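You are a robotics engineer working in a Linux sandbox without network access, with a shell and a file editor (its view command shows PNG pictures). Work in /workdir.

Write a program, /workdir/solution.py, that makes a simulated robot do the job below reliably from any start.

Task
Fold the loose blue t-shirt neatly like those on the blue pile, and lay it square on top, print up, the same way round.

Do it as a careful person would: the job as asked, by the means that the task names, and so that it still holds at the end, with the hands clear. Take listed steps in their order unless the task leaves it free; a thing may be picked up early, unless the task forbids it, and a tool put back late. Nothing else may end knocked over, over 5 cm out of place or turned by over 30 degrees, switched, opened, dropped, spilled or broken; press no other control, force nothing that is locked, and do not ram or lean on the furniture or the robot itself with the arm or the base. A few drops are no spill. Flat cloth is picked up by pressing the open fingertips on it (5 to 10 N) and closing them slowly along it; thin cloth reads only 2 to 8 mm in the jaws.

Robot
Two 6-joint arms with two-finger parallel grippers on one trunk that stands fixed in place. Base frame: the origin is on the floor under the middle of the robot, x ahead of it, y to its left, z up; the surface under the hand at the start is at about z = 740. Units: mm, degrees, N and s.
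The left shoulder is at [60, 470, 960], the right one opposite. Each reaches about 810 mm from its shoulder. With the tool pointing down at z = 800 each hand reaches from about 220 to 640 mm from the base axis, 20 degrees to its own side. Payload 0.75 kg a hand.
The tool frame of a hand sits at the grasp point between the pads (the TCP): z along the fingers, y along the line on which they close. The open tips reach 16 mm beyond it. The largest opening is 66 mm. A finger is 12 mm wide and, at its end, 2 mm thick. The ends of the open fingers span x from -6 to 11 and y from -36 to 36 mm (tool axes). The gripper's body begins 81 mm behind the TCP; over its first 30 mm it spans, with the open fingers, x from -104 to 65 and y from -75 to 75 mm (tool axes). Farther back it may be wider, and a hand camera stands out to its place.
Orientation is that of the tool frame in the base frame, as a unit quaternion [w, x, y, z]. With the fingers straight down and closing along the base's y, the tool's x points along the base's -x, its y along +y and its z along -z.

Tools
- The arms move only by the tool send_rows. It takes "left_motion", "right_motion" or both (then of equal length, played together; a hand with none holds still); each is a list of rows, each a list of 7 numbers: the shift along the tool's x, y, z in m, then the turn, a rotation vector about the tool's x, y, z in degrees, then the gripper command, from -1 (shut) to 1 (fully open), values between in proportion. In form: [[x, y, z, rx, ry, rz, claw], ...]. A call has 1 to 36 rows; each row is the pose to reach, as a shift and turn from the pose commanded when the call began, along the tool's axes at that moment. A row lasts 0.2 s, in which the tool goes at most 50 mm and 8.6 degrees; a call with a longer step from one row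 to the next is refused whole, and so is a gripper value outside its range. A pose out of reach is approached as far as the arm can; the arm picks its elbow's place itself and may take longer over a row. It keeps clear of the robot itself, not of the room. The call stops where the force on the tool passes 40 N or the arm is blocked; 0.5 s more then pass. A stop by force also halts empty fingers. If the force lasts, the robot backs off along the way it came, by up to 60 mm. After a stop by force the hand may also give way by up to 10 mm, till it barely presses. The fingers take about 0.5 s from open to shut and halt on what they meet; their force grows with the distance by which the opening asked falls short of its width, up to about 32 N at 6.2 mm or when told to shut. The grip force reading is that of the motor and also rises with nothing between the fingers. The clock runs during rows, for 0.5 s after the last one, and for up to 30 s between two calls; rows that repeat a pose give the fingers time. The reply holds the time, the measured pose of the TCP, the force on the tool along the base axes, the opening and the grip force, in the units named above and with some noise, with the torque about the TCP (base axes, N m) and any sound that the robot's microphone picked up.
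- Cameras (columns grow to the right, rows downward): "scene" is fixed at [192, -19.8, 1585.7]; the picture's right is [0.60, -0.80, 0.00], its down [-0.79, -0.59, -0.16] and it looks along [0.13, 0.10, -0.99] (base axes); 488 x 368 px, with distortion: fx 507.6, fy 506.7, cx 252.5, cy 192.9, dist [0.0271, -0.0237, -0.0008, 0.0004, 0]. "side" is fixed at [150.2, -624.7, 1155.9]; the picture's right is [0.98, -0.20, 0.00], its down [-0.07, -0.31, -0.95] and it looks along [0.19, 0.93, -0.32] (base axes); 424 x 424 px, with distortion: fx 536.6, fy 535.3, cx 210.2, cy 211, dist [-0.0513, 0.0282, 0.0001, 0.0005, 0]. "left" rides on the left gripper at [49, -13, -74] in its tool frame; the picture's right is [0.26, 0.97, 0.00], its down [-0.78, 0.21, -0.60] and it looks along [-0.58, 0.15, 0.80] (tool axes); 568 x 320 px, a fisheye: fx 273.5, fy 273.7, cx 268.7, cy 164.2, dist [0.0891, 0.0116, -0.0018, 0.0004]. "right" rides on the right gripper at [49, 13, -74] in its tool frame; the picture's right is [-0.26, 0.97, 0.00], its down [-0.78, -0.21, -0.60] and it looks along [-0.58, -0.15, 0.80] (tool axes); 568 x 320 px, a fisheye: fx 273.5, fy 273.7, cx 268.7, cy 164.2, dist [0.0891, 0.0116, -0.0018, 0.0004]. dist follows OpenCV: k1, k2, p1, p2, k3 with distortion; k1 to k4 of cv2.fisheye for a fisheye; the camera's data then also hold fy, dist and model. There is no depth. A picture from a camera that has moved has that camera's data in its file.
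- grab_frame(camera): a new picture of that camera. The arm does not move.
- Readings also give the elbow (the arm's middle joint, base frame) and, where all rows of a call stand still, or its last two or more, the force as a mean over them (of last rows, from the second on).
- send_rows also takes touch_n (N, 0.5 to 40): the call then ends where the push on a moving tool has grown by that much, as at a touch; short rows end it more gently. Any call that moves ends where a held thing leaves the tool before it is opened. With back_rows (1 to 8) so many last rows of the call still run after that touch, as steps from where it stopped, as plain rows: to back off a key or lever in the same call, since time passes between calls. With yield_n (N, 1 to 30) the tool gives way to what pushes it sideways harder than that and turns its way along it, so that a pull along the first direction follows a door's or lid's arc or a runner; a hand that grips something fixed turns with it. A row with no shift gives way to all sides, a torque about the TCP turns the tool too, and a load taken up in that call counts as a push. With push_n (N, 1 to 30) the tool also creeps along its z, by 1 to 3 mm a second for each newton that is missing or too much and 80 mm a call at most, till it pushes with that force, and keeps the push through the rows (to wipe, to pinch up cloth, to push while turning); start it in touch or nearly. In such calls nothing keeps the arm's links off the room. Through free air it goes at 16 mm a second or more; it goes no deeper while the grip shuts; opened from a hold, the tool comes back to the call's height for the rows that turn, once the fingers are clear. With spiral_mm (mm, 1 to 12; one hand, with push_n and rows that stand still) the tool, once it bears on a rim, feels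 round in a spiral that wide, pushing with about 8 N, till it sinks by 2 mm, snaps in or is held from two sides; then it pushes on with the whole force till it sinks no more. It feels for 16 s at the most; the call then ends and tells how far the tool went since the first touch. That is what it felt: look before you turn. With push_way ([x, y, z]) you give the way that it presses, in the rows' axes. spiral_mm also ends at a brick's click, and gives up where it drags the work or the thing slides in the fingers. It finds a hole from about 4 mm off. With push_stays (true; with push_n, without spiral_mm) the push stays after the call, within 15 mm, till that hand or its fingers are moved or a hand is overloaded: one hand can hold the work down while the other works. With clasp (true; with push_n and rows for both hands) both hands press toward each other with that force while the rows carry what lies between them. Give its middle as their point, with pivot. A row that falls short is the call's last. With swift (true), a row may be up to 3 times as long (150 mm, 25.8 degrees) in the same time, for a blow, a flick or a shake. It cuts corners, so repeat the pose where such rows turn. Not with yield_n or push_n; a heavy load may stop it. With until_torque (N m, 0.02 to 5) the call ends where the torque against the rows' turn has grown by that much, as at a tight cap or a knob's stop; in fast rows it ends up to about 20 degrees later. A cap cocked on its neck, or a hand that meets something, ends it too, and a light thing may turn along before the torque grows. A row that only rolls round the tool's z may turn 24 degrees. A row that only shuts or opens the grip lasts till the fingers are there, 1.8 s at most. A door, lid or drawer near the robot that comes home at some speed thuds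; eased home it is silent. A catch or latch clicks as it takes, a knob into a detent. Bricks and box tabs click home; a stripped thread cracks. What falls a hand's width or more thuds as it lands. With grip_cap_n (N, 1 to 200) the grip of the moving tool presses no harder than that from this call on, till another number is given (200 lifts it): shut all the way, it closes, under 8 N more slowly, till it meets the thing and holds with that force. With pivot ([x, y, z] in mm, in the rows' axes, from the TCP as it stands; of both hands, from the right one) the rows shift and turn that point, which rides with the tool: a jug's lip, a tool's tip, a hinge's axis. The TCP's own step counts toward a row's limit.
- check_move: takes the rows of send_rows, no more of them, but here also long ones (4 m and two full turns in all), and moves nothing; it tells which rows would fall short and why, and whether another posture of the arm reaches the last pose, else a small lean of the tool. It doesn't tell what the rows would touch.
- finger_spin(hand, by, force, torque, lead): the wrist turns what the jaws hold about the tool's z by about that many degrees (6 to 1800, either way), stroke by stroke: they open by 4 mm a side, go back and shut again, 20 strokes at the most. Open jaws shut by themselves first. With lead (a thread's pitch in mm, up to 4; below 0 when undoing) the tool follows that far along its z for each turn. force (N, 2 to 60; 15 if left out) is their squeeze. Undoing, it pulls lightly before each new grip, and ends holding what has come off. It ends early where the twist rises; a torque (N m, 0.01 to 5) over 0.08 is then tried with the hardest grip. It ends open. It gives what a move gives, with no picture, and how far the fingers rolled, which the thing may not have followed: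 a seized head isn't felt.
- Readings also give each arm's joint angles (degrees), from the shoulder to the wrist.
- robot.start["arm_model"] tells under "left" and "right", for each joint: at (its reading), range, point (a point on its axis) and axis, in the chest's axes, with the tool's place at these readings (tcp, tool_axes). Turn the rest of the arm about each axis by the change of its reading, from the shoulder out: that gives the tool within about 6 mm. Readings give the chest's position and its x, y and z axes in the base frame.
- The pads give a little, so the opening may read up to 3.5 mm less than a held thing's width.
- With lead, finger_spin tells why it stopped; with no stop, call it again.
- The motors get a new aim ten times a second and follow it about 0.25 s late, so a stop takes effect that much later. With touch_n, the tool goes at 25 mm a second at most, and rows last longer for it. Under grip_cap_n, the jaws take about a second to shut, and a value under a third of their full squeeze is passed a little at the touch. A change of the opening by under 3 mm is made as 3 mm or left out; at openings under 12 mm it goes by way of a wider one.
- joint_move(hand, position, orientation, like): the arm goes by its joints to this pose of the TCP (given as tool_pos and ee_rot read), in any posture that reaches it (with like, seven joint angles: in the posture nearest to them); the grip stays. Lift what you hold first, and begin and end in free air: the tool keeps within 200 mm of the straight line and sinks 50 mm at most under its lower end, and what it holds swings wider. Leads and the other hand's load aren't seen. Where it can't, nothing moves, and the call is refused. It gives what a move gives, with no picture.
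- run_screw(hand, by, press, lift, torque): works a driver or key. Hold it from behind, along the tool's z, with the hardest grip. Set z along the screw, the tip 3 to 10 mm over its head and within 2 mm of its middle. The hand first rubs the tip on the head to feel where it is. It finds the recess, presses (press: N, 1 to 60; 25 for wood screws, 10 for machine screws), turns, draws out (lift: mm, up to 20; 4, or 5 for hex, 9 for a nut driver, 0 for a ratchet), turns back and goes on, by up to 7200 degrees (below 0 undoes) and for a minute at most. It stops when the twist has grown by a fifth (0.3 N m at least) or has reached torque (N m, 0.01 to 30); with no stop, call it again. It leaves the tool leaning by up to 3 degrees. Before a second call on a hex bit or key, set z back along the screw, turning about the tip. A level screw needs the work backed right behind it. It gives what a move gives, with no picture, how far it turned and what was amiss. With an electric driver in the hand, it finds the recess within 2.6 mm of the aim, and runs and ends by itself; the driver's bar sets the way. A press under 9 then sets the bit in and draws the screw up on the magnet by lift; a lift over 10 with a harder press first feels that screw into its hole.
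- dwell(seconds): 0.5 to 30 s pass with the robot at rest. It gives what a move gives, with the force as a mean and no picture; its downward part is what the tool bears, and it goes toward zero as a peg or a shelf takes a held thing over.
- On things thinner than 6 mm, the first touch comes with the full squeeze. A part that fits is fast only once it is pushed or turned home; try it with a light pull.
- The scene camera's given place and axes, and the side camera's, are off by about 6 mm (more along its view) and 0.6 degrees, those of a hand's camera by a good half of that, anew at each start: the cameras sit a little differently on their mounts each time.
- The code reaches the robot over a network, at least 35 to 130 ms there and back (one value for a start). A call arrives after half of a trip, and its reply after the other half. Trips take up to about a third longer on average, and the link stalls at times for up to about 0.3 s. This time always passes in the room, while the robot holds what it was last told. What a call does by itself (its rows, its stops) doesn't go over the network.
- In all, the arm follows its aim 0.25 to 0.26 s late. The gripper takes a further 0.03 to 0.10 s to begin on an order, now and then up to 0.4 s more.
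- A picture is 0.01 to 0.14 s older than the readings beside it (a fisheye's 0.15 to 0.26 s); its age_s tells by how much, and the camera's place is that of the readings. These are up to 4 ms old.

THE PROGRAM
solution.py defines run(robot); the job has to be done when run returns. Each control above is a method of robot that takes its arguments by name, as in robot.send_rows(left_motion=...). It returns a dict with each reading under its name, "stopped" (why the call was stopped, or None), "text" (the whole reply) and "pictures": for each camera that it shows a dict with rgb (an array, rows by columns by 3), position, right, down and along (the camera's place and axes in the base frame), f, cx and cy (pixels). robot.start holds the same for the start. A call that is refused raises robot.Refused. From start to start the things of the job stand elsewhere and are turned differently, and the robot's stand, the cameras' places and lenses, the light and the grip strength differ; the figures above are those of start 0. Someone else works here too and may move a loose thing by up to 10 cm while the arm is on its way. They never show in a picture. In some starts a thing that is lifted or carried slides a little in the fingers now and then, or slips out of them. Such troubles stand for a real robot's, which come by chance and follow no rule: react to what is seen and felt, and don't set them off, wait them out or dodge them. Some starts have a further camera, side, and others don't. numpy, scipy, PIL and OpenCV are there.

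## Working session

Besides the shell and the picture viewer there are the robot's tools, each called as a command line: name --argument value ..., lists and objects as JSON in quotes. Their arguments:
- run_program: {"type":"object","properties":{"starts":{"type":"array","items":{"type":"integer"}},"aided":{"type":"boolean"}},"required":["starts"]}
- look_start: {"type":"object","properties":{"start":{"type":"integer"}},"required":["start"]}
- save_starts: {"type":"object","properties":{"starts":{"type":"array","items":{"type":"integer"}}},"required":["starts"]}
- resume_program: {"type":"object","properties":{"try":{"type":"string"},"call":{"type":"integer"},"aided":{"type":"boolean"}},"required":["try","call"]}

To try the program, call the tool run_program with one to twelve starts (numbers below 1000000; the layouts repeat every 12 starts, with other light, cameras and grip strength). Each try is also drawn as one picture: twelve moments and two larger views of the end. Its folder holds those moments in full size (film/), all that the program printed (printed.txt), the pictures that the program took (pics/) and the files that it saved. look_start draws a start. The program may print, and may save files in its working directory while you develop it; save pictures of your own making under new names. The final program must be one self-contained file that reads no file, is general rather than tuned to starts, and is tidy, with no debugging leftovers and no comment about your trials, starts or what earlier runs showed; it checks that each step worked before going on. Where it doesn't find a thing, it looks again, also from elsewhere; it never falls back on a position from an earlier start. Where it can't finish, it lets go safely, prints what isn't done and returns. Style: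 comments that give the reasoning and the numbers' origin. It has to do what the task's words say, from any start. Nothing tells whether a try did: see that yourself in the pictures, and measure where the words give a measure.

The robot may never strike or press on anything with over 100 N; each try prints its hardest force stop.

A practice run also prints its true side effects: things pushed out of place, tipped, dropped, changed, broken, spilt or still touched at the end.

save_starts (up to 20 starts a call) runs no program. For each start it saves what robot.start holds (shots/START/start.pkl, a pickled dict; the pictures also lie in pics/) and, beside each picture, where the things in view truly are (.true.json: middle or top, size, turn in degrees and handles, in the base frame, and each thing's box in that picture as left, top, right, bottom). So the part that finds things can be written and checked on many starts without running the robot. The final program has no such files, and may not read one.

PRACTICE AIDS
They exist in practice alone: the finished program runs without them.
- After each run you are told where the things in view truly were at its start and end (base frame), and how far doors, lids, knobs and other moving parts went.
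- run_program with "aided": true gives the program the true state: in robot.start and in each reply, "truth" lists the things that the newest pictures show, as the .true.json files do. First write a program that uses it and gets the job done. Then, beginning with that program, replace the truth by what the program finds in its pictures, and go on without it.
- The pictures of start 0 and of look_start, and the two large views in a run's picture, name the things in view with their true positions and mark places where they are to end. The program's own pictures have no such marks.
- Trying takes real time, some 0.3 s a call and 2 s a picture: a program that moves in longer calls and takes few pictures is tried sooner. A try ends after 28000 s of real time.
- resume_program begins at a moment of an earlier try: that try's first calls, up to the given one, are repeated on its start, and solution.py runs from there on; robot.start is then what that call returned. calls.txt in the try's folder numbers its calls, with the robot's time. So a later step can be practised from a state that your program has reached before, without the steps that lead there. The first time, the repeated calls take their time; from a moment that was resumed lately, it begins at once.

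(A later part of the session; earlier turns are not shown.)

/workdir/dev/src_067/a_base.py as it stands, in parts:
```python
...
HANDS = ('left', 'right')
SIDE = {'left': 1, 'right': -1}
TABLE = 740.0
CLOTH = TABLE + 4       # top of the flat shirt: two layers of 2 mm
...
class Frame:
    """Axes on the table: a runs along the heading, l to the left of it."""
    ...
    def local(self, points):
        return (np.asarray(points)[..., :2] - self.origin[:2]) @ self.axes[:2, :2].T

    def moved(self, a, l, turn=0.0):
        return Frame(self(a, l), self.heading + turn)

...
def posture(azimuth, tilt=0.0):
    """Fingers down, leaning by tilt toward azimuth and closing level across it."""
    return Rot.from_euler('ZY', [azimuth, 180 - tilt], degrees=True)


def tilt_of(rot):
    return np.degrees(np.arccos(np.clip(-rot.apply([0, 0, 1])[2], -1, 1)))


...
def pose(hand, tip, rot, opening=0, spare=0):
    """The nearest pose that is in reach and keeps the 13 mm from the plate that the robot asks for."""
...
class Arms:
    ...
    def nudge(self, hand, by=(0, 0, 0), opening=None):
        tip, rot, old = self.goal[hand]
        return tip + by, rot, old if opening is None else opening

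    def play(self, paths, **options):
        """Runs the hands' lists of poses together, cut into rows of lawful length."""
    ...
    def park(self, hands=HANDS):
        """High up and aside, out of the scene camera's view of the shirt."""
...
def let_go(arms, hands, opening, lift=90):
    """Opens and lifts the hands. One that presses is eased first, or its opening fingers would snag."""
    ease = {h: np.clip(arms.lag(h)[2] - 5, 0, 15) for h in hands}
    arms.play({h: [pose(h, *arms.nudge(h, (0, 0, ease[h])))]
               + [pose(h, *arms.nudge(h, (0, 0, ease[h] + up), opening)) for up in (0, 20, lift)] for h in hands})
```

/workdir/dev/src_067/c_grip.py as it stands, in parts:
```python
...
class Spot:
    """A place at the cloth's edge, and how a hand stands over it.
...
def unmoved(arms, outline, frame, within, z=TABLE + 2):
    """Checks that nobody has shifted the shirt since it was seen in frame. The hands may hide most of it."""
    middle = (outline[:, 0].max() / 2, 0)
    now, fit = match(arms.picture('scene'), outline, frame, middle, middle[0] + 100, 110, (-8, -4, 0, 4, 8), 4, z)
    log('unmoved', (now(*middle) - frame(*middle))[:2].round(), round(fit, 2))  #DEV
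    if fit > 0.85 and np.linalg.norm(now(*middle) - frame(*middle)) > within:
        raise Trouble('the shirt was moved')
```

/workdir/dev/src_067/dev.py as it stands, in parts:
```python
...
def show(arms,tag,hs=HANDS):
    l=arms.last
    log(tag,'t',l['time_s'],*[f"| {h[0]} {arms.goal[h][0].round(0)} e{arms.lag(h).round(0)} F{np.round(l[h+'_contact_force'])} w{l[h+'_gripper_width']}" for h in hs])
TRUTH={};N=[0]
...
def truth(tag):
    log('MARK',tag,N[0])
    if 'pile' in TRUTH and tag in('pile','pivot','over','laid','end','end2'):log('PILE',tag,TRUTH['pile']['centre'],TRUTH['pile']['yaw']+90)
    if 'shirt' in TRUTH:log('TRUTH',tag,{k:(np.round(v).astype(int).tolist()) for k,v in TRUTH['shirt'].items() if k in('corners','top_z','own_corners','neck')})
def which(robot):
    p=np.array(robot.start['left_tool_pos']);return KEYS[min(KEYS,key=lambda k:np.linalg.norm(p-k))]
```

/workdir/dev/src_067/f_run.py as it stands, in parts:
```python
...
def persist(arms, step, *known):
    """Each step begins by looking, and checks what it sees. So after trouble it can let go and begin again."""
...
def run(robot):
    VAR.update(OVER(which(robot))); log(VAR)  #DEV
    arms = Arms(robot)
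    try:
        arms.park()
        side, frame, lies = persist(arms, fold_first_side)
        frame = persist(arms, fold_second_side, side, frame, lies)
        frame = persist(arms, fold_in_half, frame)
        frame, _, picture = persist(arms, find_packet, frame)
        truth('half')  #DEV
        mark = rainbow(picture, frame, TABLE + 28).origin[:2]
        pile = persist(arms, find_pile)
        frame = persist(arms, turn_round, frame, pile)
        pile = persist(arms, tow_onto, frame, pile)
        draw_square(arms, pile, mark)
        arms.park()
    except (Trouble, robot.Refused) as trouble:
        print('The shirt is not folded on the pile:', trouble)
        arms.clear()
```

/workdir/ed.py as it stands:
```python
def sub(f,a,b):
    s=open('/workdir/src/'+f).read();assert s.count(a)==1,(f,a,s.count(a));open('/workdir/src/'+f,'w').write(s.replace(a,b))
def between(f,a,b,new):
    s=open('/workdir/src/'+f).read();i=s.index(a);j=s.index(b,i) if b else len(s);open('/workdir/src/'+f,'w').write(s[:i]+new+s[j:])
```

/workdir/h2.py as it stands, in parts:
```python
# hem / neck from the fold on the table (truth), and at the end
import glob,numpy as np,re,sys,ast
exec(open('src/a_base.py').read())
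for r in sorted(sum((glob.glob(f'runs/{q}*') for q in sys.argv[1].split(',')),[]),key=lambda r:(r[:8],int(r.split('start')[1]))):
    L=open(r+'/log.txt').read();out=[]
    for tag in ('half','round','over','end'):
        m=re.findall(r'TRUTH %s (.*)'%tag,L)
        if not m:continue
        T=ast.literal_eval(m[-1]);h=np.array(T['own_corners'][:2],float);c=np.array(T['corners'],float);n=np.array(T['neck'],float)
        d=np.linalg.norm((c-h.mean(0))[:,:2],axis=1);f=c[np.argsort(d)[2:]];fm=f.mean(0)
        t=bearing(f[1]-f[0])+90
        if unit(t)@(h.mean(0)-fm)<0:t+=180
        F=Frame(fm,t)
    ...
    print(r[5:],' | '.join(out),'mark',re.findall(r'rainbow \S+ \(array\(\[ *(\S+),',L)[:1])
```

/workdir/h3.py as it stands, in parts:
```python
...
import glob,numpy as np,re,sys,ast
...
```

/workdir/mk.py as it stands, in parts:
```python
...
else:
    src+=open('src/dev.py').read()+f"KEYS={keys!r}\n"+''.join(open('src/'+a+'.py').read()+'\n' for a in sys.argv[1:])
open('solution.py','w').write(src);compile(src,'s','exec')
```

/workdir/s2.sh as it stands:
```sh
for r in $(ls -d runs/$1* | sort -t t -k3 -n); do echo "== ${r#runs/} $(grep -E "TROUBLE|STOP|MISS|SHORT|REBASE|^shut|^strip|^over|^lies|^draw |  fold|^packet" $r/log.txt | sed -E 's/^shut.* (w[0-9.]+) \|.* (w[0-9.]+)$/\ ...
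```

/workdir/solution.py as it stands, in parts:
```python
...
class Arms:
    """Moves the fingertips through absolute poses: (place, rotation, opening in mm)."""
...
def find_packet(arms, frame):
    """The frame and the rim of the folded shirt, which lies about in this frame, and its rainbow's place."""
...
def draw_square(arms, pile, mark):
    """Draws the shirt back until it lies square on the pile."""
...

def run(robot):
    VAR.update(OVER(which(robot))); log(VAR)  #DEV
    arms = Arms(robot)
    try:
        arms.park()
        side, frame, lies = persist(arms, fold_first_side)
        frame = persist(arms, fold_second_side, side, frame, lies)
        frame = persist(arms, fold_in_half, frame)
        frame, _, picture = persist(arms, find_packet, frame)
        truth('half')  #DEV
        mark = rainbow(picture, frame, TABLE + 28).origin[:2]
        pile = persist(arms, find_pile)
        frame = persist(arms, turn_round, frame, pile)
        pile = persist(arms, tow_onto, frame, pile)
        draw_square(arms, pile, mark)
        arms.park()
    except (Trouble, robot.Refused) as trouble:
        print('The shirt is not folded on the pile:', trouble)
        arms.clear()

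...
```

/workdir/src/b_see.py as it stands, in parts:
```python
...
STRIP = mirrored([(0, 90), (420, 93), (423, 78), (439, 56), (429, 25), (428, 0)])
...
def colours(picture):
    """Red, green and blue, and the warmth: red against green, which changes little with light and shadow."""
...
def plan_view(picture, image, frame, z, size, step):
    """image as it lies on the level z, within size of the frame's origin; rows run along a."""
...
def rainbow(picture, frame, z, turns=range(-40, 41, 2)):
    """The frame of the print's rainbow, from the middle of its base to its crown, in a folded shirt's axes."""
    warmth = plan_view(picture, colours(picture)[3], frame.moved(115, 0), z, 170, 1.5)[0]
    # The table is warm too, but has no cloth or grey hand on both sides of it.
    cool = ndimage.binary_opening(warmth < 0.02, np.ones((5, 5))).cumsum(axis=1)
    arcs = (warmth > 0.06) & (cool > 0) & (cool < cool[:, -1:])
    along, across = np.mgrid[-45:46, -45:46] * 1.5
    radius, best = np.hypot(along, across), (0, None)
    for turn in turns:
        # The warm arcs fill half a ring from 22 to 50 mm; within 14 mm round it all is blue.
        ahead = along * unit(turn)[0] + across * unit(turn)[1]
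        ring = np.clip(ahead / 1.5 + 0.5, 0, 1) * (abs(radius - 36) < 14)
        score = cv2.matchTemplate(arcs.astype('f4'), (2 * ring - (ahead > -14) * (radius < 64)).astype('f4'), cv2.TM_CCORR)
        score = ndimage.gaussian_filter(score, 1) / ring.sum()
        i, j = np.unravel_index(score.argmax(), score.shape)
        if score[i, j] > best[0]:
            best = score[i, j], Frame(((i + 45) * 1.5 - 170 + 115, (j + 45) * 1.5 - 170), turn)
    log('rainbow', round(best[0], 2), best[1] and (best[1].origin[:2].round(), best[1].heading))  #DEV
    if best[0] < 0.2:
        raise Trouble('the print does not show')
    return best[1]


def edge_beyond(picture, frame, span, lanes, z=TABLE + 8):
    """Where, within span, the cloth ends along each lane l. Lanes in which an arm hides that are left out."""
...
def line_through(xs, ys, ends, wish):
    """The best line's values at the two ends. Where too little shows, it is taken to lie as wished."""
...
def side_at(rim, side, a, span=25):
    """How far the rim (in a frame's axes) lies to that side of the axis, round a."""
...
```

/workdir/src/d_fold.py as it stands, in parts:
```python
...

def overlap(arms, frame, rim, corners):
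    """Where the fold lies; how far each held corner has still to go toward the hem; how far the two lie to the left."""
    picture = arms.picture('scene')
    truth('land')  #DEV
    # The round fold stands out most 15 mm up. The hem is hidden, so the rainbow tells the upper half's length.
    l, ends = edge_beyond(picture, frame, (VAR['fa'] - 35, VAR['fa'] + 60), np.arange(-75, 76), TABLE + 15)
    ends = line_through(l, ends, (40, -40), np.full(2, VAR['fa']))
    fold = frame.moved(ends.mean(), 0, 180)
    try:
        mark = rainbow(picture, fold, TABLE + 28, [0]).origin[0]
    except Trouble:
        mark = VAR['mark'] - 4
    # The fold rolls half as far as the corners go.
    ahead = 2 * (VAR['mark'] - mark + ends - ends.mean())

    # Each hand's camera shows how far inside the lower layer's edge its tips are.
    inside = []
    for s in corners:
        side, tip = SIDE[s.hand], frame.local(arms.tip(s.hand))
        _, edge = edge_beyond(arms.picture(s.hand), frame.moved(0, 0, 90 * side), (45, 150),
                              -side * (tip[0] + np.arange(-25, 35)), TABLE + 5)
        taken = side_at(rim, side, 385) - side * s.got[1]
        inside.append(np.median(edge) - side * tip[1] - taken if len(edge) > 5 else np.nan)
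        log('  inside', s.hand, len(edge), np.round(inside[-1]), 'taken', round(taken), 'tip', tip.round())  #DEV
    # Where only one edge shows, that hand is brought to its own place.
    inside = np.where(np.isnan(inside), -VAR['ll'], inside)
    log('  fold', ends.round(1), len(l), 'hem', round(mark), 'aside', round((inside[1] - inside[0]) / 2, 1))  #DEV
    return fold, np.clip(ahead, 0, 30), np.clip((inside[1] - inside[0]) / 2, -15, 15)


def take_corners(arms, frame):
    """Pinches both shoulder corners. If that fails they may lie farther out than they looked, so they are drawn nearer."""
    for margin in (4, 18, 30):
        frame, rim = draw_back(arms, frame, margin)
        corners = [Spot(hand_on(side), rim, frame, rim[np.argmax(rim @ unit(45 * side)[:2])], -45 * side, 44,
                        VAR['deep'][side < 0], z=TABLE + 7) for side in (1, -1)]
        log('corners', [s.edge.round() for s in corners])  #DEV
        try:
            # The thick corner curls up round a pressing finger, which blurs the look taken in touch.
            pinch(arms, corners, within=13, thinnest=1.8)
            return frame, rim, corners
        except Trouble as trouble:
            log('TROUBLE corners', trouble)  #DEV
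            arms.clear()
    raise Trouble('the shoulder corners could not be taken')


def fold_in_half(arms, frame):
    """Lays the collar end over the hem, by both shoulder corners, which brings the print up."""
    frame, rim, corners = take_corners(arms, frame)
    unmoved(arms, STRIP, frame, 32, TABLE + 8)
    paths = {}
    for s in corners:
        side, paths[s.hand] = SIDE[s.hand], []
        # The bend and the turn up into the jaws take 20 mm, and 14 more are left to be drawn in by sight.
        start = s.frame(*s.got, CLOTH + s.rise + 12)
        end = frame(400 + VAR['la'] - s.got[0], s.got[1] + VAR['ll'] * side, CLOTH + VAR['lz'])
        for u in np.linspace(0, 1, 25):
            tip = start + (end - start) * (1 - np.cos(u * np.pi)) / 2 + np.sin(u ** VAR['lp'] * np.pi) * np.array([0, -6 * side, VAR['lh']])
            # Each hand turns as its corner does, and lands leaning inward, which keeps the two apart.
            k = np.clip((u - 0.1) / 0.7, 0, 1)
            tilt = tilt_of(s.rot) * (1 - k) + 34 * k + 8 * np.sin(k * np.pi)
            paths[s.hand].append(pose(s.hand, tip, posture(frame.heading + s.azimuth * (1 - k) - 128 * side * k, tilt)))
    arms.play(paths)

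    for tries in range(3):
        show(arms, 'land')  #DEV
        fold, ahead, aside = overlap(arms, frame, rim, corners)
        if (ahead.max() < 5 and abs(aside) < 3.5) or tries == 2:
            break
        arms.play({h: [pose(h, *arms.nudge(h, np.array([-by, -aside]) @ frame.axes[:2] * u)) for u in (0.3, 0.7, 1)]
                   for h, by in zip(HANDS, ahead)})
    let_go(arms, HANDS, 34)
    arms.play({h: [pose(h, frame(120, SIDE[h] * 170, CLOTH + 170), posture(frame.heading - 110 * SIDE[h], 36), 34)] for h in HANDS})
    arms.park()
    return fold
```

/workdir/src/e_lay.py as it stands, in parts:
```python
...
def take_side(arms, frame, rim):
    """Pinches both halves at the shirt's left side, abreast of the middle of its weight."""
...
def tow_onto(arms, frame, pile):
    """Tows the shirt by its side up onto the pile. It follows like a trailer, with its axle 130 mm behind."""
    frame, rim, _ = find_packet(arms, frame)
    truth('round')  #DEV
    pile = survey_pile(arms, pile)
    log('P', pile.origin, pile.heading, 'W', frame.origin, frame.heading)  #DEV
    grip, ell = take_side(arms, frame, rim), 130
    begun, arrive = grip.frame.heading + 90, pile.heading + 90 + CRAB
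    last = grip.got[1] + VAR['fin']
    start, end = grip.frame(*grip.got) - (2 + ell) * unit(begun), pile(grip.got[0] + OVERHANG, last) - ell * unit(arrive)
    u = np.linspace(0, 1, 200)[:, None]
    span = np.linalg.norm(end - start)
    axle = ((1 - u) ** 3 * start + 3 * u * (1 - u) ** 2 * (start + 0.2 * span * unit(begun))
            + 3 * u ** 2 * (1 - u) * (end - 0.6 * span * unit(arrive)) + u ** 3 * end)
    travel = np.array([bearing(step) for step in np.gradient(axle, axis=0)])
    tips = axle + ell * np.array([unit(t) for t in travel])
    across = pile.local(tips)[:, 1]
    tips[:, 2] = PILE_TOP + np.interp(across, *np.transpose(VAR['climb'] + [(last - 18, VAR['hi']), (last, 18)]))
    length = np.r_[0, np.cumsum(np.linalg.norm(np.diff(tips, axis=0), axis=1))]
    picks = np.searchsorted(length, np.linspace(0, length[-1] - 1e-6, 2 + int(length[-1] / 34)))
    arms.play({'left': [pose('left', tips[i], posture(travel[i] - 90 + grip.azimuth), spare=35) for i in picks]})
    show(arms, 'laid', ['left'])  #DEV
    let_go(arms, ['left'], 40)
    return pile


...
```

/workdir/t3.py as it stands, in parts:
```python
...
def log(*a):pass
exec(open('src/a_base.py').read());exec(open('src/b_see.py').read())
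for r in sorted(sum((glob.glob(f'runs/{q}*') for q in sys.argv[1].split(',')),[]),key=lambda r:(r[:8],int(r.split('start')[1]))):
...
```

```bash
cd /workdir && cp -r src dev/src_068 && python - <<'EOF'
from ed import *
sub('b_see.py',"warmth = plan_view(picture, colours(picture)[3], frame.moved(115, 0), z, 170, 1.5)[0]","warmth = plan_view(picture, colours(picture)[3], frame.moved(90, 0), z, 150, 1.5)[0]")
sub('b_see.py',"Frame(((i + 45) * 1.5 - 170 + 115, (j + 45) * 1.5 - 170), turn)","Frame(((i + 45) * 1.5 - 150 + 90, (j + 45) * 1.5 - 150), turn)")
s=open('src/d_fold.py').read()
i,j,k=s.index('def overlap('),s.index('def take_corners('),s.index('def fold_in_half(')
new1='''def upper_half(arms, frame):
    """The frame of the fold, and how far each held corner has still to go toward the hem."""
    picture = arms.picture('scene')
    truth('land')  #DEV
    # The round fold stands out most 15 mm up. The hem gets hidden, so the rainbow tells the upper half's length.
    l, ends = edge_beyond(picture, frame, (190, 310), np.arange(-75, 76), TABLE + 15)
    ends = line_through(l, ends, (40, -40), np.full(2, np.median(ends) if len(l) else 240))
    fold = frame.moved(ends.mean(), 0, 180)
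    mark = rainbow(picture, fold, TABLE + 28, [0]).origin[0]
    log('  fold', ends.round(1), len(l), 'hem', round(mark))  #DEV
    # The fold rolls half as far as the corners go.
    return fold, np.clip(2 * (VAR['mark'] - mark + ends - ends.mean()), 0, 70)


def misalignment(arms, frame, rim, corners):
    """How far each held corner lies to the left of its place over the lower half's edge, by that hand's camera."""
    aside = []
    for s in corners:
        side, tip = SIDE[s.hand], frame.local(arms.tip(s.hand))
        _, edge = edge_beyond(arms.picture(s.hand), frame.moved(0, 0, 90 * side), (45, 150),
                              -side * (tip[0] + np.arange(-35, 20)), TABLE + 5)
        inside = side_at(rim, side, 385) - side * s.got[1] + VAR['li']
        aside.append(tip[1] - side * (np.median(edge) - inside) if len(edge) > 5 else np.nan)
    log('  aside', np.round(aside))  #DEV
    # Where the upper half hides one edge, the other tells the part of the error that both hands share.
    return np.clip(np.where(np.isnan(aside), 0.6 * np.nansum(aside), aside), -12, 12)


'''
new2='''def fold_in_half(arms, frame):
    """Lays the collar end over the hem, by both shoulder corners, which brings the print up."""
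    frame, rim, corners = take_corners(arms, frame)
    unmoved(arms, STRIP, frame, 32, TABLE + 8)
    return lay_over(arms, frame, rim, corners)


def lay_over(arms, frame, rim, corners):
    check('lay_over', arms, frame, rim, corners)  #DEV
    paths = {}
    way = np.array(VAR['way'], float)
    marks = np.r_[0, np.cumsum(np.linalg.norm(np.diff(way, axis=0), axis=1))]
    for s in corners:
        side, paths[s.hand] = SIDE[s.hand], []
        for at in np.linspace(0, marks[-1], VAR['ln']):
            a, up = (np.interp(at, marks, column) for column in way.T)
            u = (way[0, 0] - a) / (way[0, 0] - way[-1, 0])
            tip = ((1 - u) * s.frame(*s.got, s.rise) + u * frame(400 + way[-1, 0] - s.got[0], s.got[1] + VAR['ll'] * side)
                   + [0, -6 * side * np.sin(u * np.pi), CLOTH + up])
            # Each hand turns as its corner does, and lands leaning inward, which keeps the two apart.
            k = np.clip(u / VAR['lk'], 0, 1)
            tilt = tilt_of(s.rot) * (1 - k) + 34 * k + 8 * np.sin(k * np.pi)
            paths[s.hand].append(pose(s.hand, tip, posture(frame.heading + s.azimuth * (1 - k) - 128 * side * k, tilt)))
    arms.play(paths)

    aside = misalignment(arms, frame, rim, corners)
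    for tries in range(3):
        show(arms, 'land')  #DEV
        fold, ahead = upper_half(arms, frame)
        if tries == 2 or (tries and ahead.max() < 8):
            break
        drop = np.array([0, 0, (VAR['lz'] - way[-1, 1]) * (tries == 0)])
        arms.play({h: [pose(h, *arms.nudge(h, (np.array([-by, -off * (tries == 0)]) @ frame.axes[:2] + drop) * u)) for u in (0.2, 0.5, 0.8, 1)]
                   for h, by, off in zip(HANDS, ahead, aside)})
    let_go(arms, HANDS, 34)
    arms.play({h: [pose(h, frame(120, SIDE[h] * 170, CLOTH + 170), posture(frame.heading - 110 * SIDE[h], 36), 34)] for h in HANDS})
    arms.park()
    return fold
'''
open('src/d_fold.py','w').write(s[:i]+new1+s[j:k]+new2)
sub('e_lay.py','''    grip, ell = take_side(arms, frame, rim), 130
''','''    return tow(arms, take_side(arms, frame, rim), pile)


def tow(arms, grip, pile):
    check('tow', arms, grip, pile, MARK[0])  #DEV
    ell = 130
''')
sub('f_run.py',"        pile = persist(arms, find_pile)\n","        MARK[0] = mark  #DEV\n        pile = persist(arms, find_pile)\n")
open('src/dev.py','a').write('''MARK=[None]
def freeze(o):
    if isinstance(o,Frame):return ('F',o.origin[:2].tolist(),o.heading)
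    if isinstance(o,Spot):return ('S',freeze(o.__dict__))
    if isinstance(o,Rot):return ('R',o.as_quat().tolist())
    if isinstance(o,np.ndarray):return ('A',o.tolist())
    if isinstance(o,dict):return ('D',{k:freeze(v) for k,v in o.items()})
    if isinstance(o,(list,tuple)):return ('L',[freeze(v) for v in o])
    return ('V',o.item() if isinstance(o,np.generic) else o)
def thaw(t):
    k,v=t[:2]
    if k=='F':return Frame(v,t[2])
    if k=='S':s=Spot.__new__(Spot);s.__dict__.update(thaw(v));return s
    return {'R':lambda:Rot.from_quat(v),'A':lambda:np.array(v),'D':lambda:{a:thaw(b) for a,b in v.items()},'L':lambda:[thaw(b) for b in v],'V':lambda:v}[k]()
CALLS=[0]
def count(robot):
    for n in('send_rows','grab_frame'):
        def f(*a,_g=getattr(robot,n),**k):CALLS[0]+=1;return _g(*a,**k)
        setattr(robot,n,f)
def check(name,arms,*args):
    open('ck_%s.txt'%name,'w').write(repr(freeze([name,CALLS[0],arms.goal,arms.scene_error,args,TRUTH])));log('CHECK',name,CALLS[0])
''')
sub('f_run.py',"VAR.update(OVER(which(robot))); log(VAR)  #DEV","VAR.update(OVER(which(robot))); log(VAR); count(robot)  #DEV")
EOF
cat > src/x3.py <<'EOF'
VAR=dict(cl=13,gap=18,arc=32,ca=7,bow=0,deep=(34,30),ll=-6,li=9,lz=30,mark=62,ln=24,lk=0.9,way=[(400,12),(396,55),(384,100),(340,100),(280,80),(200,62),(140,50),(100,36)],sb=56,fin=17,hi=48,climb=[(-150,-37),(-130,10),(-110,45),(-85,62),(-50,62),(20,55)],po=54,pb=20,pa=10,pl=11)
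OVER=lambda k:{}
EOF
python - <<'EOF'
s=open('/workdir/src/dev.py').read()
s=s.replace('''    for n in('send_rows','grab_frame'):
        def f(*a,_g=getattr(robot,n),**k):CALLS[0]+=1;return _g(*a,**k)
        setattr(robot,n,f)
''','''    class W:
        start=robot.start;Refused=robot.Refused
        def __getattr__(s,n):CALLS[0]+=1;return getattr(robot,n)
    return W()
''')
open('/workdir/src/dev.py','w').write(s)
s=open('/workdir/src/f_run.py').read().replace('count(robot)  #DEV','robot = count(robot)  #DEV');open('/workdir/src/f_run.py','w').write(s)
EOF
python mk.py x3; python t3.py 068
```

```text
068_start24 [237 233] m[75  0] 0 | [236 232] m[75  2] 0 | [237 234] m[76  0] 0
068_start27 [233 234] m[62 -8] 0 | [235 236] m[60 -9] 0
068_start29 [235 239] m[ 69 -15] 0 | [231 235] m[ 69 -22] 0 | [229 232] m[ 69 -26] 0 | [231 233] m[ 68 -22] 0
068_start30 [224 222] m[60 -8] 0 | [223 222] m[62 -6] 0 | [222 221] m[63 -4] 0 | [223 223] m[62 -6] 0
068_start33 [232 232] m[66 -4] 0 | [234 235] m[64 -6] 0
068_start34 [226 229] m[72  3] 0 | [227 230] m[72  4] 0
```

run_program --starts '[27,29,33,24]' --aided true

```text
start 27: the program ran to its end; ended at 161 s after 119 calls; force stops 0; side effects: none; picture: runs/069_start27/film.png
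truly, at the start (base frame, mm): blue t-shirt middle [438.0, 28.0, 742.0], its own corners (two of the hem, then the upper outer ends) [[197.0, -123.0, 742.0], [218.0, 209.0, 742.0], [569.0, 273.0, 743.0], [537.0, -231.0, 743.0]], the middle of its top edge [641.0, 16.0, 742.0], 100% lying open
truly, at the end (base frame, mm): blue t-shirt middle [379.0, 512.0, 814.0], its own corners (two of the hem, then the upper outer ends) [[506.0, 504.0, 806.0], [485.0, 413.0, 781.0], [383.0, 546.0, 814.0], [364.0, 512.0, 807.0]], the middle of its top edge [439.0, 478.0, 808.0], 29% lying open; folded blue t-shirt middle [376.0, 507.0, 792.0], turned -113.0 degrees; folded blue t-shirt middle [382.0, 501.0, 771.0], turned -113.0 degrees; folded blue t-shirt middle [378.0, 510.0, 750.0], turned -116.0 degrees

start 29: the program ran to its end; ended at 173 s after 128 calls; force stops 0; side effects: none; picture: runs/069_start29/film.png
truly, at the start (base frame, mm): blue t-shirt middle [446.0, -66.0, 742.0], its own corners (two of the hem, then the upper outer ends) [[228.0, -250.0, 742.0], [202.0, 82.0, 742.0], [541.0, 194.0, 743.0], [580.0, -308.0, 743.0]], the middle of its top edge [648.0, -50.0, 742.0], 100% lying open; folded blue t-shirt middle [395.0, 393.0, 792.0], turned -90.0 degrees; folded blue t-shirt middle [407.0, 392.0, 771.0], turned -89.0 degrees
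truly, at the end (base frame, mm): blue t-shirt middle [377.0, 403.0, 814.0], its own corners (two of the hem, then the upper outer ends) [[494.0, 491.0, 801.0], [516.0, 357.0, 802.0], [348.0, 432.0, 807.0], [384.0, 394.0, 811.0]], the middle of its top edge [457.0, 400.0, 815.0], 31% lying open; folded blue t-shirt middle [394.0, 401.0, 792.0], turned -86.0 degrees; folded blue t-shirt middle [408.0, 392.0, 771.0], turned -89.0 degrees; folded blue t-shirt middle [399.0, 396.0, 750.0], turned -91.0 degrees

start 33: the program ran to its end; ended at 167 s after 120 calls; force stops 0; side effects: none; picture: runs/069_start33/film.png
truly, at the start (base frame, mm): blue t-shirt middle [451.0, 53.0, 742.0], its own corners (two of the hem, then the upper outer ends) [[223.0, -119.0, 742.0], [216.0, 214.0, 742.0], [560.0, 308.0, 743.0], [572.0, -197.0, 742.0]], the middle of its top edge [654.0, 57.0, 742.0], 100% lying open; folded blue t-shirt middle [388.0, 442.0, 792.0], turned -79.0 degrees; folded blue t-shirt middle [400.0, 447.0, 771.0], turned -77.0 degrees; folded blue t-shirt middle [393.0, 452.0, 750.0], turned -80.0 degrees
truly, at the end (base frame, mm): blue t-shirt middle [370.0, 429.0, 813.0], its own corners (two of the hem, then the upper outer ends) [[477.0, 452.0, 807.0], [513.0, 369.0, 777.0], [369.0, 481.0, 820.0], [344.0, 414.0, 813.0]], the middle of its top edge [447.0, 455.0, 817.0], 29% lying open; folded blue t-shirt middle [384.0, 449.0, 792.0], turned -74.0 degrees; folded blue t-shirt middle [400.0, 448.0, 771.0], turned -77.0 degrees; folded blue t-shirt middle [393.0, 452.0, 750.0], turned -80.0 degrees

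start 24: the program ran to its end; ended at 91 s after 75 calls; force stops 0; side effects: none; picture: runs/069_start24/film.png
truly, at the start (base frame, mm): blue t-shirt middle [457.0, -1.0, 742.0], its own corners (two of the hem, then the upper outer ends) [[304.0, -242.0, 742.0], [180.0, 67.0, 742.0], [469.0, 276.0, 743.0], [657.0, -192.0, 743.0]], the middle of its top edge [645.0, 75.0, 742.0], 100% lying open; folded blue t-shirt middle [363.0, 419.0, 792.0], turned -88.0 degrees; folded blue t-shirt middle [376.0, 420.0, 771.0], turned -87.0 degrees; folded blue t-shirt middle [369.0, 423.0, 750.0], turned -90.0 degrees
truly, at the end (base frame, mm): blue t-shirt middle [335.0, -25.0, 755.0], its own corners (two of the hem, then the upper outer ends) [[217.0, -108.0, 746.0], [216.0, 45.0, 747.0], [352.0, -39.0, 756.0], [384.0, -17.0, 745.0]], the middle of its top edge [250.0, -16.0, 746.0], 28% lying open; folded blue t-shirt middle [363.0, 419.0, 792.0], turned -88.0 degrees; folded blue t-shirt middle [376.0, 420.0, 771.0], turned -87.0 degrees; folded blue t-shirt middle [369.0, 423.0, 750.0], turned -90.0 degrees
The shirt is not folded on the pile: the shirt does not lie as it should
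```

```bash
cd /workdir; sh s2.sh 069; grep -h aside runs/069*/log.txt | tr '\n' ' '; python h2.py 069 | cut -c1-60; python h3.py 069; grep -h "^land\|CHECK" runs/069_*/log.txt | cut -c1-150; python sq.py 069_24,069_27,069_29,069_33
```

```text
== 069_start24 w2.8;w2.5;W[183, 182, 180, 177, 178] ;w1.9;W[185, 183, 182, 179, 179] ;w3.4,w2.5;TROUBLE fold_in_half the print does not show;TROUBLE fold_in_half the shirt does not lie as it should;TROUBLE fold_in_half the shirt does not lie as it should;
== 069_start27 w2.4;w3.2;W[188, 191, 191, 185, 186] ;w2.3;W[185, 192, 192, 186, 185] ;w3.2,w2.3;f231,231 h 20;f240,240 h 90;P[231 205];P[231 206];w4.4;P[249 202];w10.6;over [ 47 -13] 12.0;draw -25 [-46 12 0];w1.9;lies [12 2] -4.0 [12 17 12 3];
== 069_start29 w2.3;w2.3;W[187, 187, 184, 180, 182] ;w4.6;W[186, 188, 185, 181, 180] ;w2.7,w1.9;f233,235 h 32;f240,240 h 93;P[233 202];P[233 202];w3.4;P[250 201];w9.9;over [60 4] 0.0;draw -10 [-54 -6 0];w3.4;lies [-10 -6] 0.0 [17 17 17 17];
== 069_start33 w2.5;w2.5;W[182, 180, 179, 180, 183] ;w5.6;W[178, 180, 181, 181, 182] ;w3.9,w2.2;f230,230 h 26;f240,240 h 104;P[232 193];P[232 193];w3.4;P[245 196];w8.1;over [80 -2] 12.0;draw -25 [-79 0 0];w7.0;lies [-4 -5] -2.0 [ 8 14 18 14];
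  aside [-2.  8.]   aside [6. 7.]   aside [ 5. 12.]   aside [3. 4.] 069_start24  mark ['38.']
069_start27 half hem[231, 229] neck[165, -9] far[238, 232] |
069_start29 half hem[211, 218] neck[177, -12] far[224, 214] 
069_start33 half hem[224, 222] neck[172, 2] far[222, 233] | 
069_24 l d L 118   0 21 R 123 -25 33
069_27 l d L 112  32 19 R 128 -38 20 | h L  81  35 16 R  68  -6  5 | r L  84  35 14 R  73  -5  5 | o L  76  42 13 R  72   2  5 | e L  81  39 12 R  77   1  5
069_29 r d L 128  51 20 R 130  -4 14 | h L  62  31  5 R  96 -10  8 | r L  65  34  5 R 100  -6  8 | o L  58  39  5 R  93   0  9 | e L  63  36  5 R  97  -3  9
069_33 l d L 124  54 14 R 127 -42 32 | h L  99  45 27 R  56 -18 16 | r L 101  47 27 R  57 -15 13 | o L  89  58 16 R  59  -7 11 | e L  94  55 18 R  61  -7 11
CHECK lay_over 65
land t 84.3 | l [271.  52. 780.] e[-0.  1. -5.] F[ 8. -9. -7.] w3.1 | r [285. -98. 780.] e[-0. -1. -5.] F[ 9.  8. -6.] w1.9
CHECK lay_over 57
land t 76.2 | l [294. 117. 780.] e[ 0. -0. -5.] F[ 8. -7. -5.] w2.8 | r [269. -43. 780.] e[ 1.  0. -6.] F[ 6.  8. -5.] w2.2
land t 77.7 | l [223. 118. 774.] e[ 2. -0. -3.] F[ 7. -6. -6.] w2.8 | r [212. -42. 774.] e[ 1.  0. -5.] F[ 6.  9. -7.] w2.2
CHECK tow 98
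CHECK lay_over 64
land t 84.0 | l [259.  22. 780.] e[-0.  1. -7.] F[ 7. -9. -7.] w2.7 | r [ 278. -125.  780.] e[ 1. -1. -4.] F[ 8.  7. -6.] w1.9
land t 85.6 | l [213.  10. 774.] e[ 1.  2. -6.] F[ 5. -8. -4.] w2.7 | r [ 218. -144.  774.] e[ 2.  1. -3.] F[ 6.  6. -7.] w1.9
CHECK tow 106
CHECK lay_over 57
land t 78.9 | l [309. 107. 780.] e[ 1.  0. -5.] F[ 9. -7. -7.] w3.9 | r [278. -43. 780.] e[-0. -1. -7.] F[ 7.  9. -7.] w1.7
land t 80.5 | l [239. 110. 774.] e[ 2. -0. -4.] F[ 8. -7. -6.] w3.9 | r [210. -40. 774.] e[ 1. -1. -6.] F[ 6.  7. -6.] w1.7
CHECK tow 98Traceback (most recent call last):
  File "/workdir/sq.py", line 13, in <module>
    x,y,h=map(float,P[k]);row.append(view(loadpic(sc[int(re.findall(r'MARK %s (\d+)'%tag,L)[-1])]),Frame((x,y),h).moved(115,0),760))
                    ~^^^
IndexError: list index out of range
```

View /workdir/m.png

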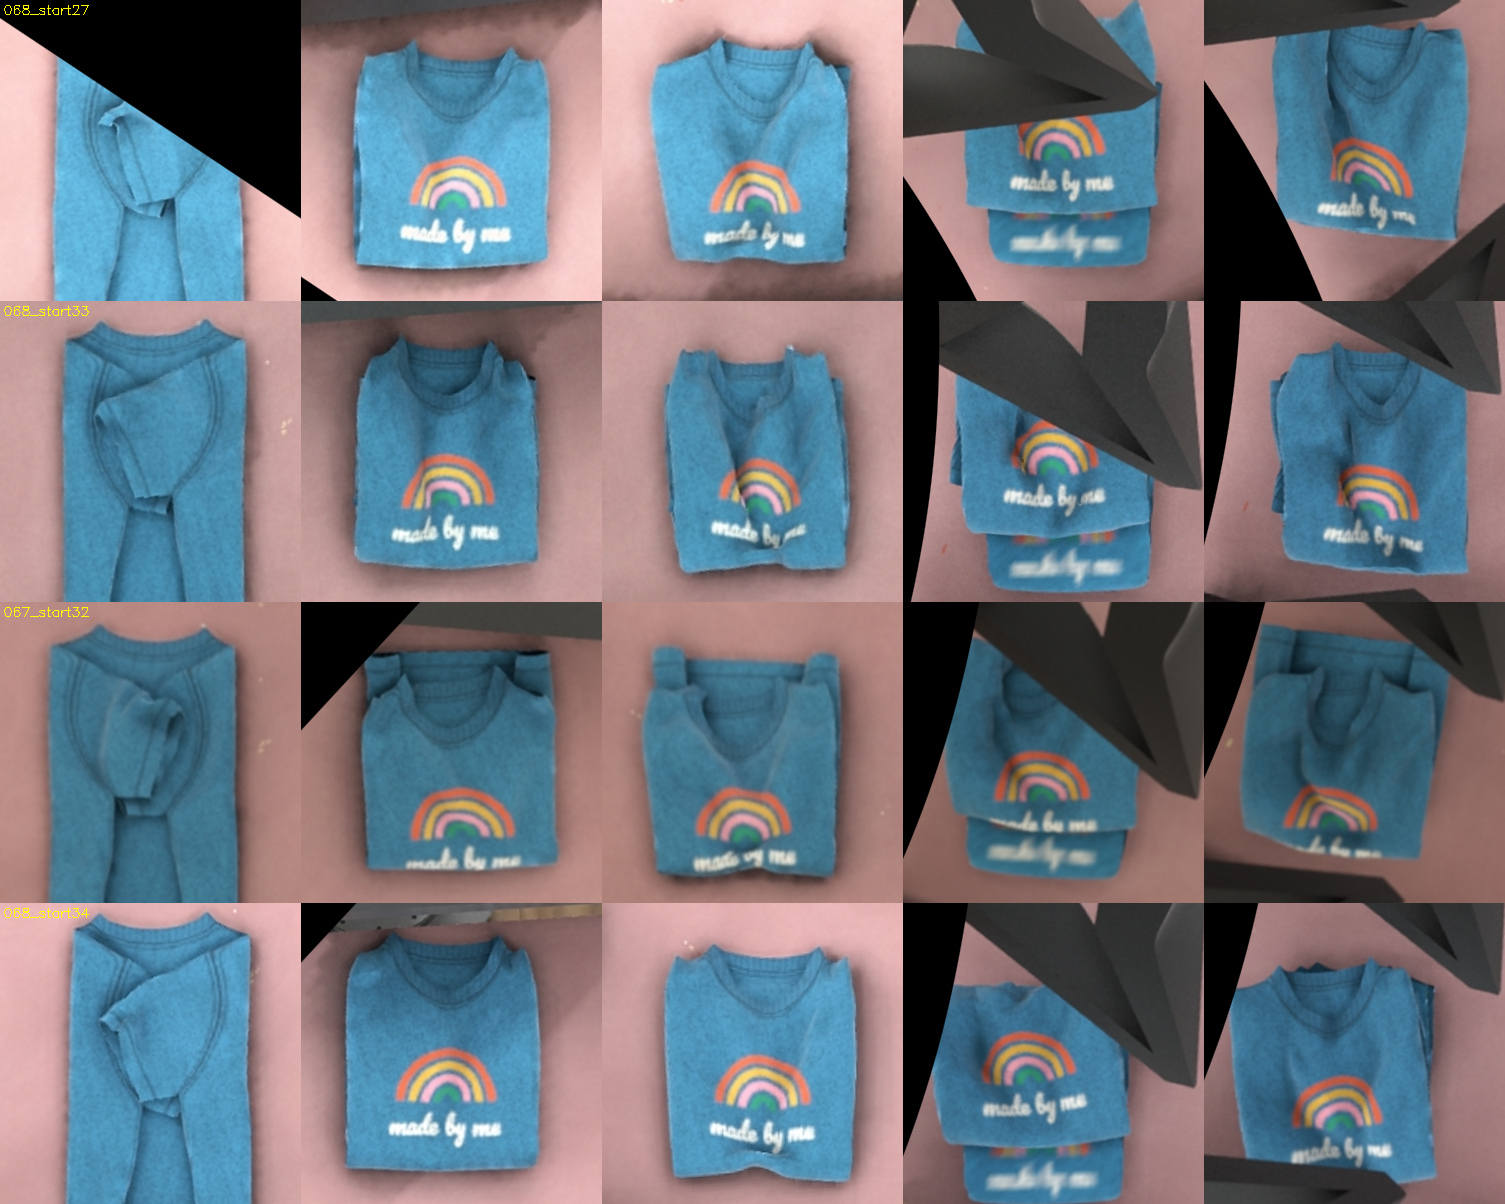

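```bash
cd /workdir && python pv.py 069 3; grep -h -E "^strip|TRUTH land" runs/069_start{27,29,33}/log.txt | sed -E "s/'corners.*own_corners//" | cut -c1-140
```

```text
strip [222.  44.] -8.1 len 440.0 w [188, 191, 191, 185, 186] off 18.6
strip [200.  48.] -6.2 len 440.0 w [185, 192, 192, 186, 185] off 0.0
TRUTH land {': [[185, -35, 746], [199, 120, 747], [337, -1, 756], [354, 39, 745]], 'neck': [279, 51, 784]}
TRUTH land {': [[127, -36, 746], [135, 118, 747], [276, 4, 756], [292, 45, 746]], 'neck': [215, 52, 780]}
strip [232. -51.] 9.4 len 450.0 w [187, 187, 184, 180, 182] off 27.8
strip [198. -58.] 7.4 len 450.0 w [186, 188, 185, 181, 180] off 0.0
TRUTH land {': [[226, -144, 747], [189, 20, 748], [365, -60, 745], [323, -24, 748]], 'neck': [246, -38, 758]}
TRUTH land {': [[176, -151, 747], [149, 14, 748], [316, -76, 745], [276, -38, 749]], 'neck': [197, -48, 763]}
strip [235.  27.] -6.0 len 440.0 w [182, 180, 179, 180, 183] off 29.2
strip [206.  40.] -5.1 len 438.0 w [178, 180, 181, 181, 182] off 0.0
TRUTH land {': [[207, -38, 746], [224, 123, 748], [332, -22, 767], [383, 38, 757]], 'neck': [267, 32, 769]}
TRUTH land {': [[142, -33, 746], [159, 127, 748], [265, -18, 767], [315, 42, 757]], 'neck': [199, 34, 764]}
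```

View /workdir/m.png

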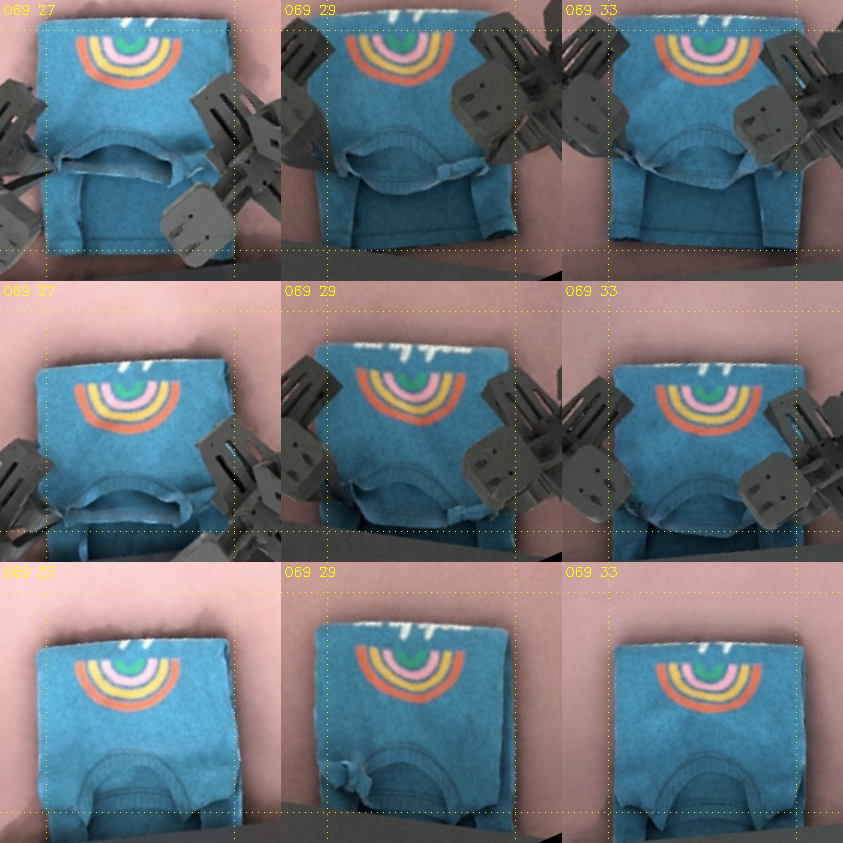

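```bash
cd /workdir && cat > rk.py <<'EOF'
# python rk.py name "VAR overrides" run_start ... : solution.py that resumes at these checkpoints
import sys,os
os.system('python mk.py x3')
name,over,*rs=sys.argv[1:]
cks=[open('runs/%s/ck_%s.txt'%(r.replace('_','_start'),name)).read() for r in rs]
open('solution.py','a').write('CK=['+','.join(cks)+']\nVAR.update(dict(%s))\n'%over+'''
def run(robot):
    arms=Arms(robot);cks=[thaw(c) for c in CK]
    name,n,arms.goal,arms.scene_error,args,T=min(cks,key=lambda c:np.linalg.norm(c[2]['left'][0]-arms.tip('left')))
    TRUTH.update(T);log(%r);globals()['go_'+name](arms,*args)
def go_lay_over(arms,frame,rim,corners):
    log('strip',frame.origin[:2].round(),round(frame.heading,1));truth('drawn')
    frame,_,p=find_packet(arms,lay_over(arms,frame,rim,corners));truth('half');rainbow(p,frame,TABLE+28)
def go_tow(arms,grip,pile,mark):
    draw_square(arms,tow(arms,grip,pile),mark)
'''%over)
EOF
python - <<'EOF'
from ed import *
sub('d_fold.py',"    arms.play(paths)\n\n    aside =","""    for i in range(0, VAR['ln'], VAR.get('cut', 99)):  #DEV
        arms.play({h: p[i:i + VAR.get('cut', 99)] for h, p in paths.items()})  #DEV
        if 'cut' in VAR: arms.picture('scene'); t = TRUTH['shirt']; o = np.array(t['own_corners']); log('way', frame.local(arms.tip('left')).round()[0], round(arms.tip('left')[2] - CLOTH), 'hem', frame.local(o[:2]).mean(0).round(), 'far', frame.local(np.array(t['corners']))[:, 0].max().round(), 'cuffs', np.c_[frame.local(o[2:]) * [1, -1], o[2:, 2] - 740].round().tolist())  #DEV
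    paths = {h: p[-1:] for h, p in paths.items()}  #DEV
    arms.play(paths)

    aside =""")
sub('d_fold.py',"edge_beyond(picture, frame, (190, 310)","edge_beyond(picture, frame, (150, 310)")
EOF
python rk.py lay_over "cut=3,way=[(400,12),(396,55),(384,100),(340,115),(200,112),(120,108),(95,95)]" 069_27 069_29 069_33 069_24
```

```text
(no output)
```

resume_program --try "069_start27" --call 57 --aided true

```text
start 27: the program ran to its end; ended at 90 s after 28 calls; force stops 0; side effects: none; picture: runs/070_start27/film.png
truly, at the start (base frame, mm): blue t-shirt middle [438.0, 28.0, 742.0], its own corners (two of the hem, then the upper outer ends) [[197.0, -123.0, 742.0], [218.0, 209.0, 742.0], [569.0, 273.0, 743.0], [537.0, -231.0, 743.0]], the middle of its top edge [641.0, 16.0, 742.0], 100% lying open
truly, at the end (base frame, mm): blue t-shirt middle [300.0, 38.0, 753.0], its own corners (two of the hem, then the upper outer ends) [[190.0, -36.0, 746.0], [200.0, 118.0, 747.0], [278.0, 11.0, 752.0], [284.0, 45.0, 745.0]], the middle of its top edge [200.0, 57.0, 746.0], 28% lying open; folded blue t-shirt middle [375.0, 505.0, 792.0], turned -114.0 degrees; folded blue t-shirt middle [382.0, 501.0, 771.0], turned -113.0 degrees; folded blue t-shirt middle [378.0, 510.0, 750.0], turned -116.0 degrees
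```

resume_program --try "069_start33" --call 57 --aided true

```text
start 33: the program ran to its end; ended at 93 s after 28 calls; force stops 0; side effects: none; picture: runs/071_start33/film.png
truly, at the start (base frame, mm): blue t-shirt middle [451.0, 53.0, 742.0], its own corners (two of the hem, then the upper outer ends) [[223.0, -119.0, 742.0], [216.0, 214.0, 742.0], [560.0, 308.0, 743.0], [572.0, -197.0, 742.0]], the middle of its top edge [654.0, 57.0, 742.0], 100% lying open; folded blue t-shirt middle [388.0, 442.0, 792.0], turned -79.0 degrees; folded blue t-shirt middle [400.0, 447.0, 771.0], turned -77.0 degrees; folded blue t-shirt middle [393.0, 452.0, 750.0], turned -80.0 degrees
truly, at the end (base frame, mm): blue t-shirt middle [316.0, 24.0, 754.0], its own corners (two of the hem, then the upper outer ends) [[215.0, -38.0, 746.0], [231.0, 121.0, 747.0], [273.0, -7.0, 765.0], [330.0, 18.0, 759.0]], the middle of its top edge [210.0, 39.0, 747.0], 27% lying open; folded blue t-shirt middle [388.0, 442.0, 792.0], turned -79.0 degrees; folded blue t-shirt middle [400.0, 447.0, 771.0], turned -77.0 degrees; folded blue t-shirt middle [393.0, 452.0, 750.0], turned -80.0 degrees
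```

```bash
cd /workdir; ls -d runs/07*; grep -h -E "^way|  fold|aside|rainbow|TROUBLE" runs/07*/log.txt
```

```text
runs/070_start27
runs/071_start33
way 407.0 29 hem [10. -7.] far 435.0 cuffs [[340.0, 36.0, 20.0], [356.0, -33.0, 23.0]]
way 395.0 78 hem [16. -7.] far 424.0 cuffs [[334.0, 36.0, 46.0], [345.0, -31.0, 58.0]]
way 349.0 100 hem [16. -7.] far 379.0 cuffs [[307.0, 36.0, 47.0], [287.0, -27.0, 67.0]]
way 296.0 103 hem [16. -7.] far 308.0 cuffs [[272.0, 38.0, 32.0], [223.0, 1.0, 20.0]]
way 244.0 104 hem [16. -7.] far 293.0 cuffs [[237.0, 36.0, 24.0], [208.0, -1.0, 6.0]]
way 189.0 105 hem [16. -7.] far 266.0 cuffs [[191.0, 34.0, 24.0], [178.0, -4.0, 5.0]]
way 134.0 103 hem [16. -7.] far 247.0 cuffs [[149.0, 32.0, 26.0], [136.0, -6.0, 5.0]]
way 81.0 91 hem [16. -7.] far 225.0 cuffs [[108.0, 31.0, 20.0], [105.0, -4.0, 5.0]]
  aside [nan nan]
rainbow 0.42 (array([46., -4.]), 0.0)
  fold [235.3 235.4] 151 hem 46
rainbow 0.33 (array([48., -4.]), 0.0)
  fold [228.9 230. ] 151 hem 48
rainbow 0.33 (array([50., -9.]), 0.0)
  fold [203. 207.] 151 hem 50
rainbow 0.35 (array([48., -3.]), -2.0)
way 413.0 34 hem [26.  2.] far 454.0 cuffs [[360.0, 53.0, 14.0], [351.0, -35.0, 36.0]]
way 402.0 83 hem [32.  3.] far 442.0 cuffs [[359.0, 53.0, 46.0], [338.0, -30.0, 60.0]]
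way 357.0 106 hem [32.  2.] far 396.0 cuffs [[335.0, 55.0, 55.0], [289.0, -7.0, 24.0]]
way 303.0 105 hem [32.  2.] far 319.0 cuffs [[291.0, 55.0, 48.0], [281.0, -5.0, 13.0]]
way 250.0 106 hem [32.  2.] far 301.0 cuffs [[251.0, 54.0, 46.0], [263.0, 3.0, 6.0]]
way 197.0 105 hem [32.  2.] far 277.0 cuffs [[205.0, 51.0, 48.0], [235.0, 9.0, 11.0]]
way 144.0 104 hem [32.  2.] far 258.0 cuffs [[154.0, 47.0, 47.0], [193.0, 13.0, 16.0]]
way 93.0 90 hem [31.  2.] far 232.0 cuffs [[108.0, 45.0, 38.0], [154.0, 12.0, 18.0]]
  aside [nan nan]
rainbow 0.43 (array([39.,  2.]), 0.0)
  fold [217.6 233.9] 137 hem 39
rainbow 0.42 (array([57., 14.]), 0.0)
  fold [219.5 209.1] 151 hem 57
rainbow 0.44 (array([58.,  4.]), 0.0)
  fold [206.9 203.3] 151 hem 58
rainbow 0.43 (array([57.,  0.]), 0.0)
```

```bash
cd /workdir && for r in runs/05[6-9]* runs/06[0-7]*; do grep -E "inside" $r/log.txt | head -2 | awk '{printf "%s ", $4}'; echo -n "| "; done; echo; python pv.py 070,071 2; python mm.py 2>/dev/null; cp m.png m1.png; cat mm.py | head -20
```

```text
| | | 15.0 3.0 | 16.0 6.0 | 18.0 1.0 | nan nan | 22.0 nan | 5.0 12.0 | -5.0 18.0 | | 11.0 14.0 | nan 19.0 | | 1.0 nan | 5.0 12.0 | 11.0 12.0 | 3.0 18.0 | 9.0 nan | 4.0 6.0 | 16.0 1.0 | nan nan | 14.0 14.0 | nan 17.0 | 13.0 nan | 13.0 17.0 | 
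# usage: mm.py cols scale run:cams:lo:hi ...
import sys,glob,cv2,numpy as np,os
cols=int(sys.argv[1]);sc=float(sys.argv[2]);fs=[]
for a in sys.argv[3:]:
    r,cams,lo,hi=(a.split(':')+['0','9999'])[:4] if a.count(':')<3 else a.split(':')
    for d in sorted(glob.glob(f'/workdir/runs/{r}')):
        fs+=[f for f in sorted(glob.glob(d+'/pics/*.png')) if os.path.basename(f)[:-4].split('_')[1] in cams.split(',') and int(lo)<=int(os.path.basename(f).split('_')[0])<=int(hi)]
w,h=int(568*sc),int(330*sc)
C=np.zeros((h*((len(fs)+cols-1)//cols),w*cols,3),np.uint8)
for k,f in enumerate(fs):
    im=cv2.imread(f);s=min(w/im.shape[1],h/im.shape[0]);im=cv2.resize(im,(int(im.shape[1]*s),int(im.shape[0]*s)),interpolation=cv2.INTER_AREA if s<1 else cv2.INTER_CUBIC)
    cv2.putText(im,f.split('/')[-3].split('start')[-1]+':'+os.path.basename(f)[:-4],(3,14),0,0.45,(0,255,255),1)
    C[k//cols*h:k//cols*h+im.shape[0],k%cols*w:k%cols*w+im.shape[1]]=im
cv2.imwrite('/workdir/m.png',C);print(len(fs),C.shape)
```

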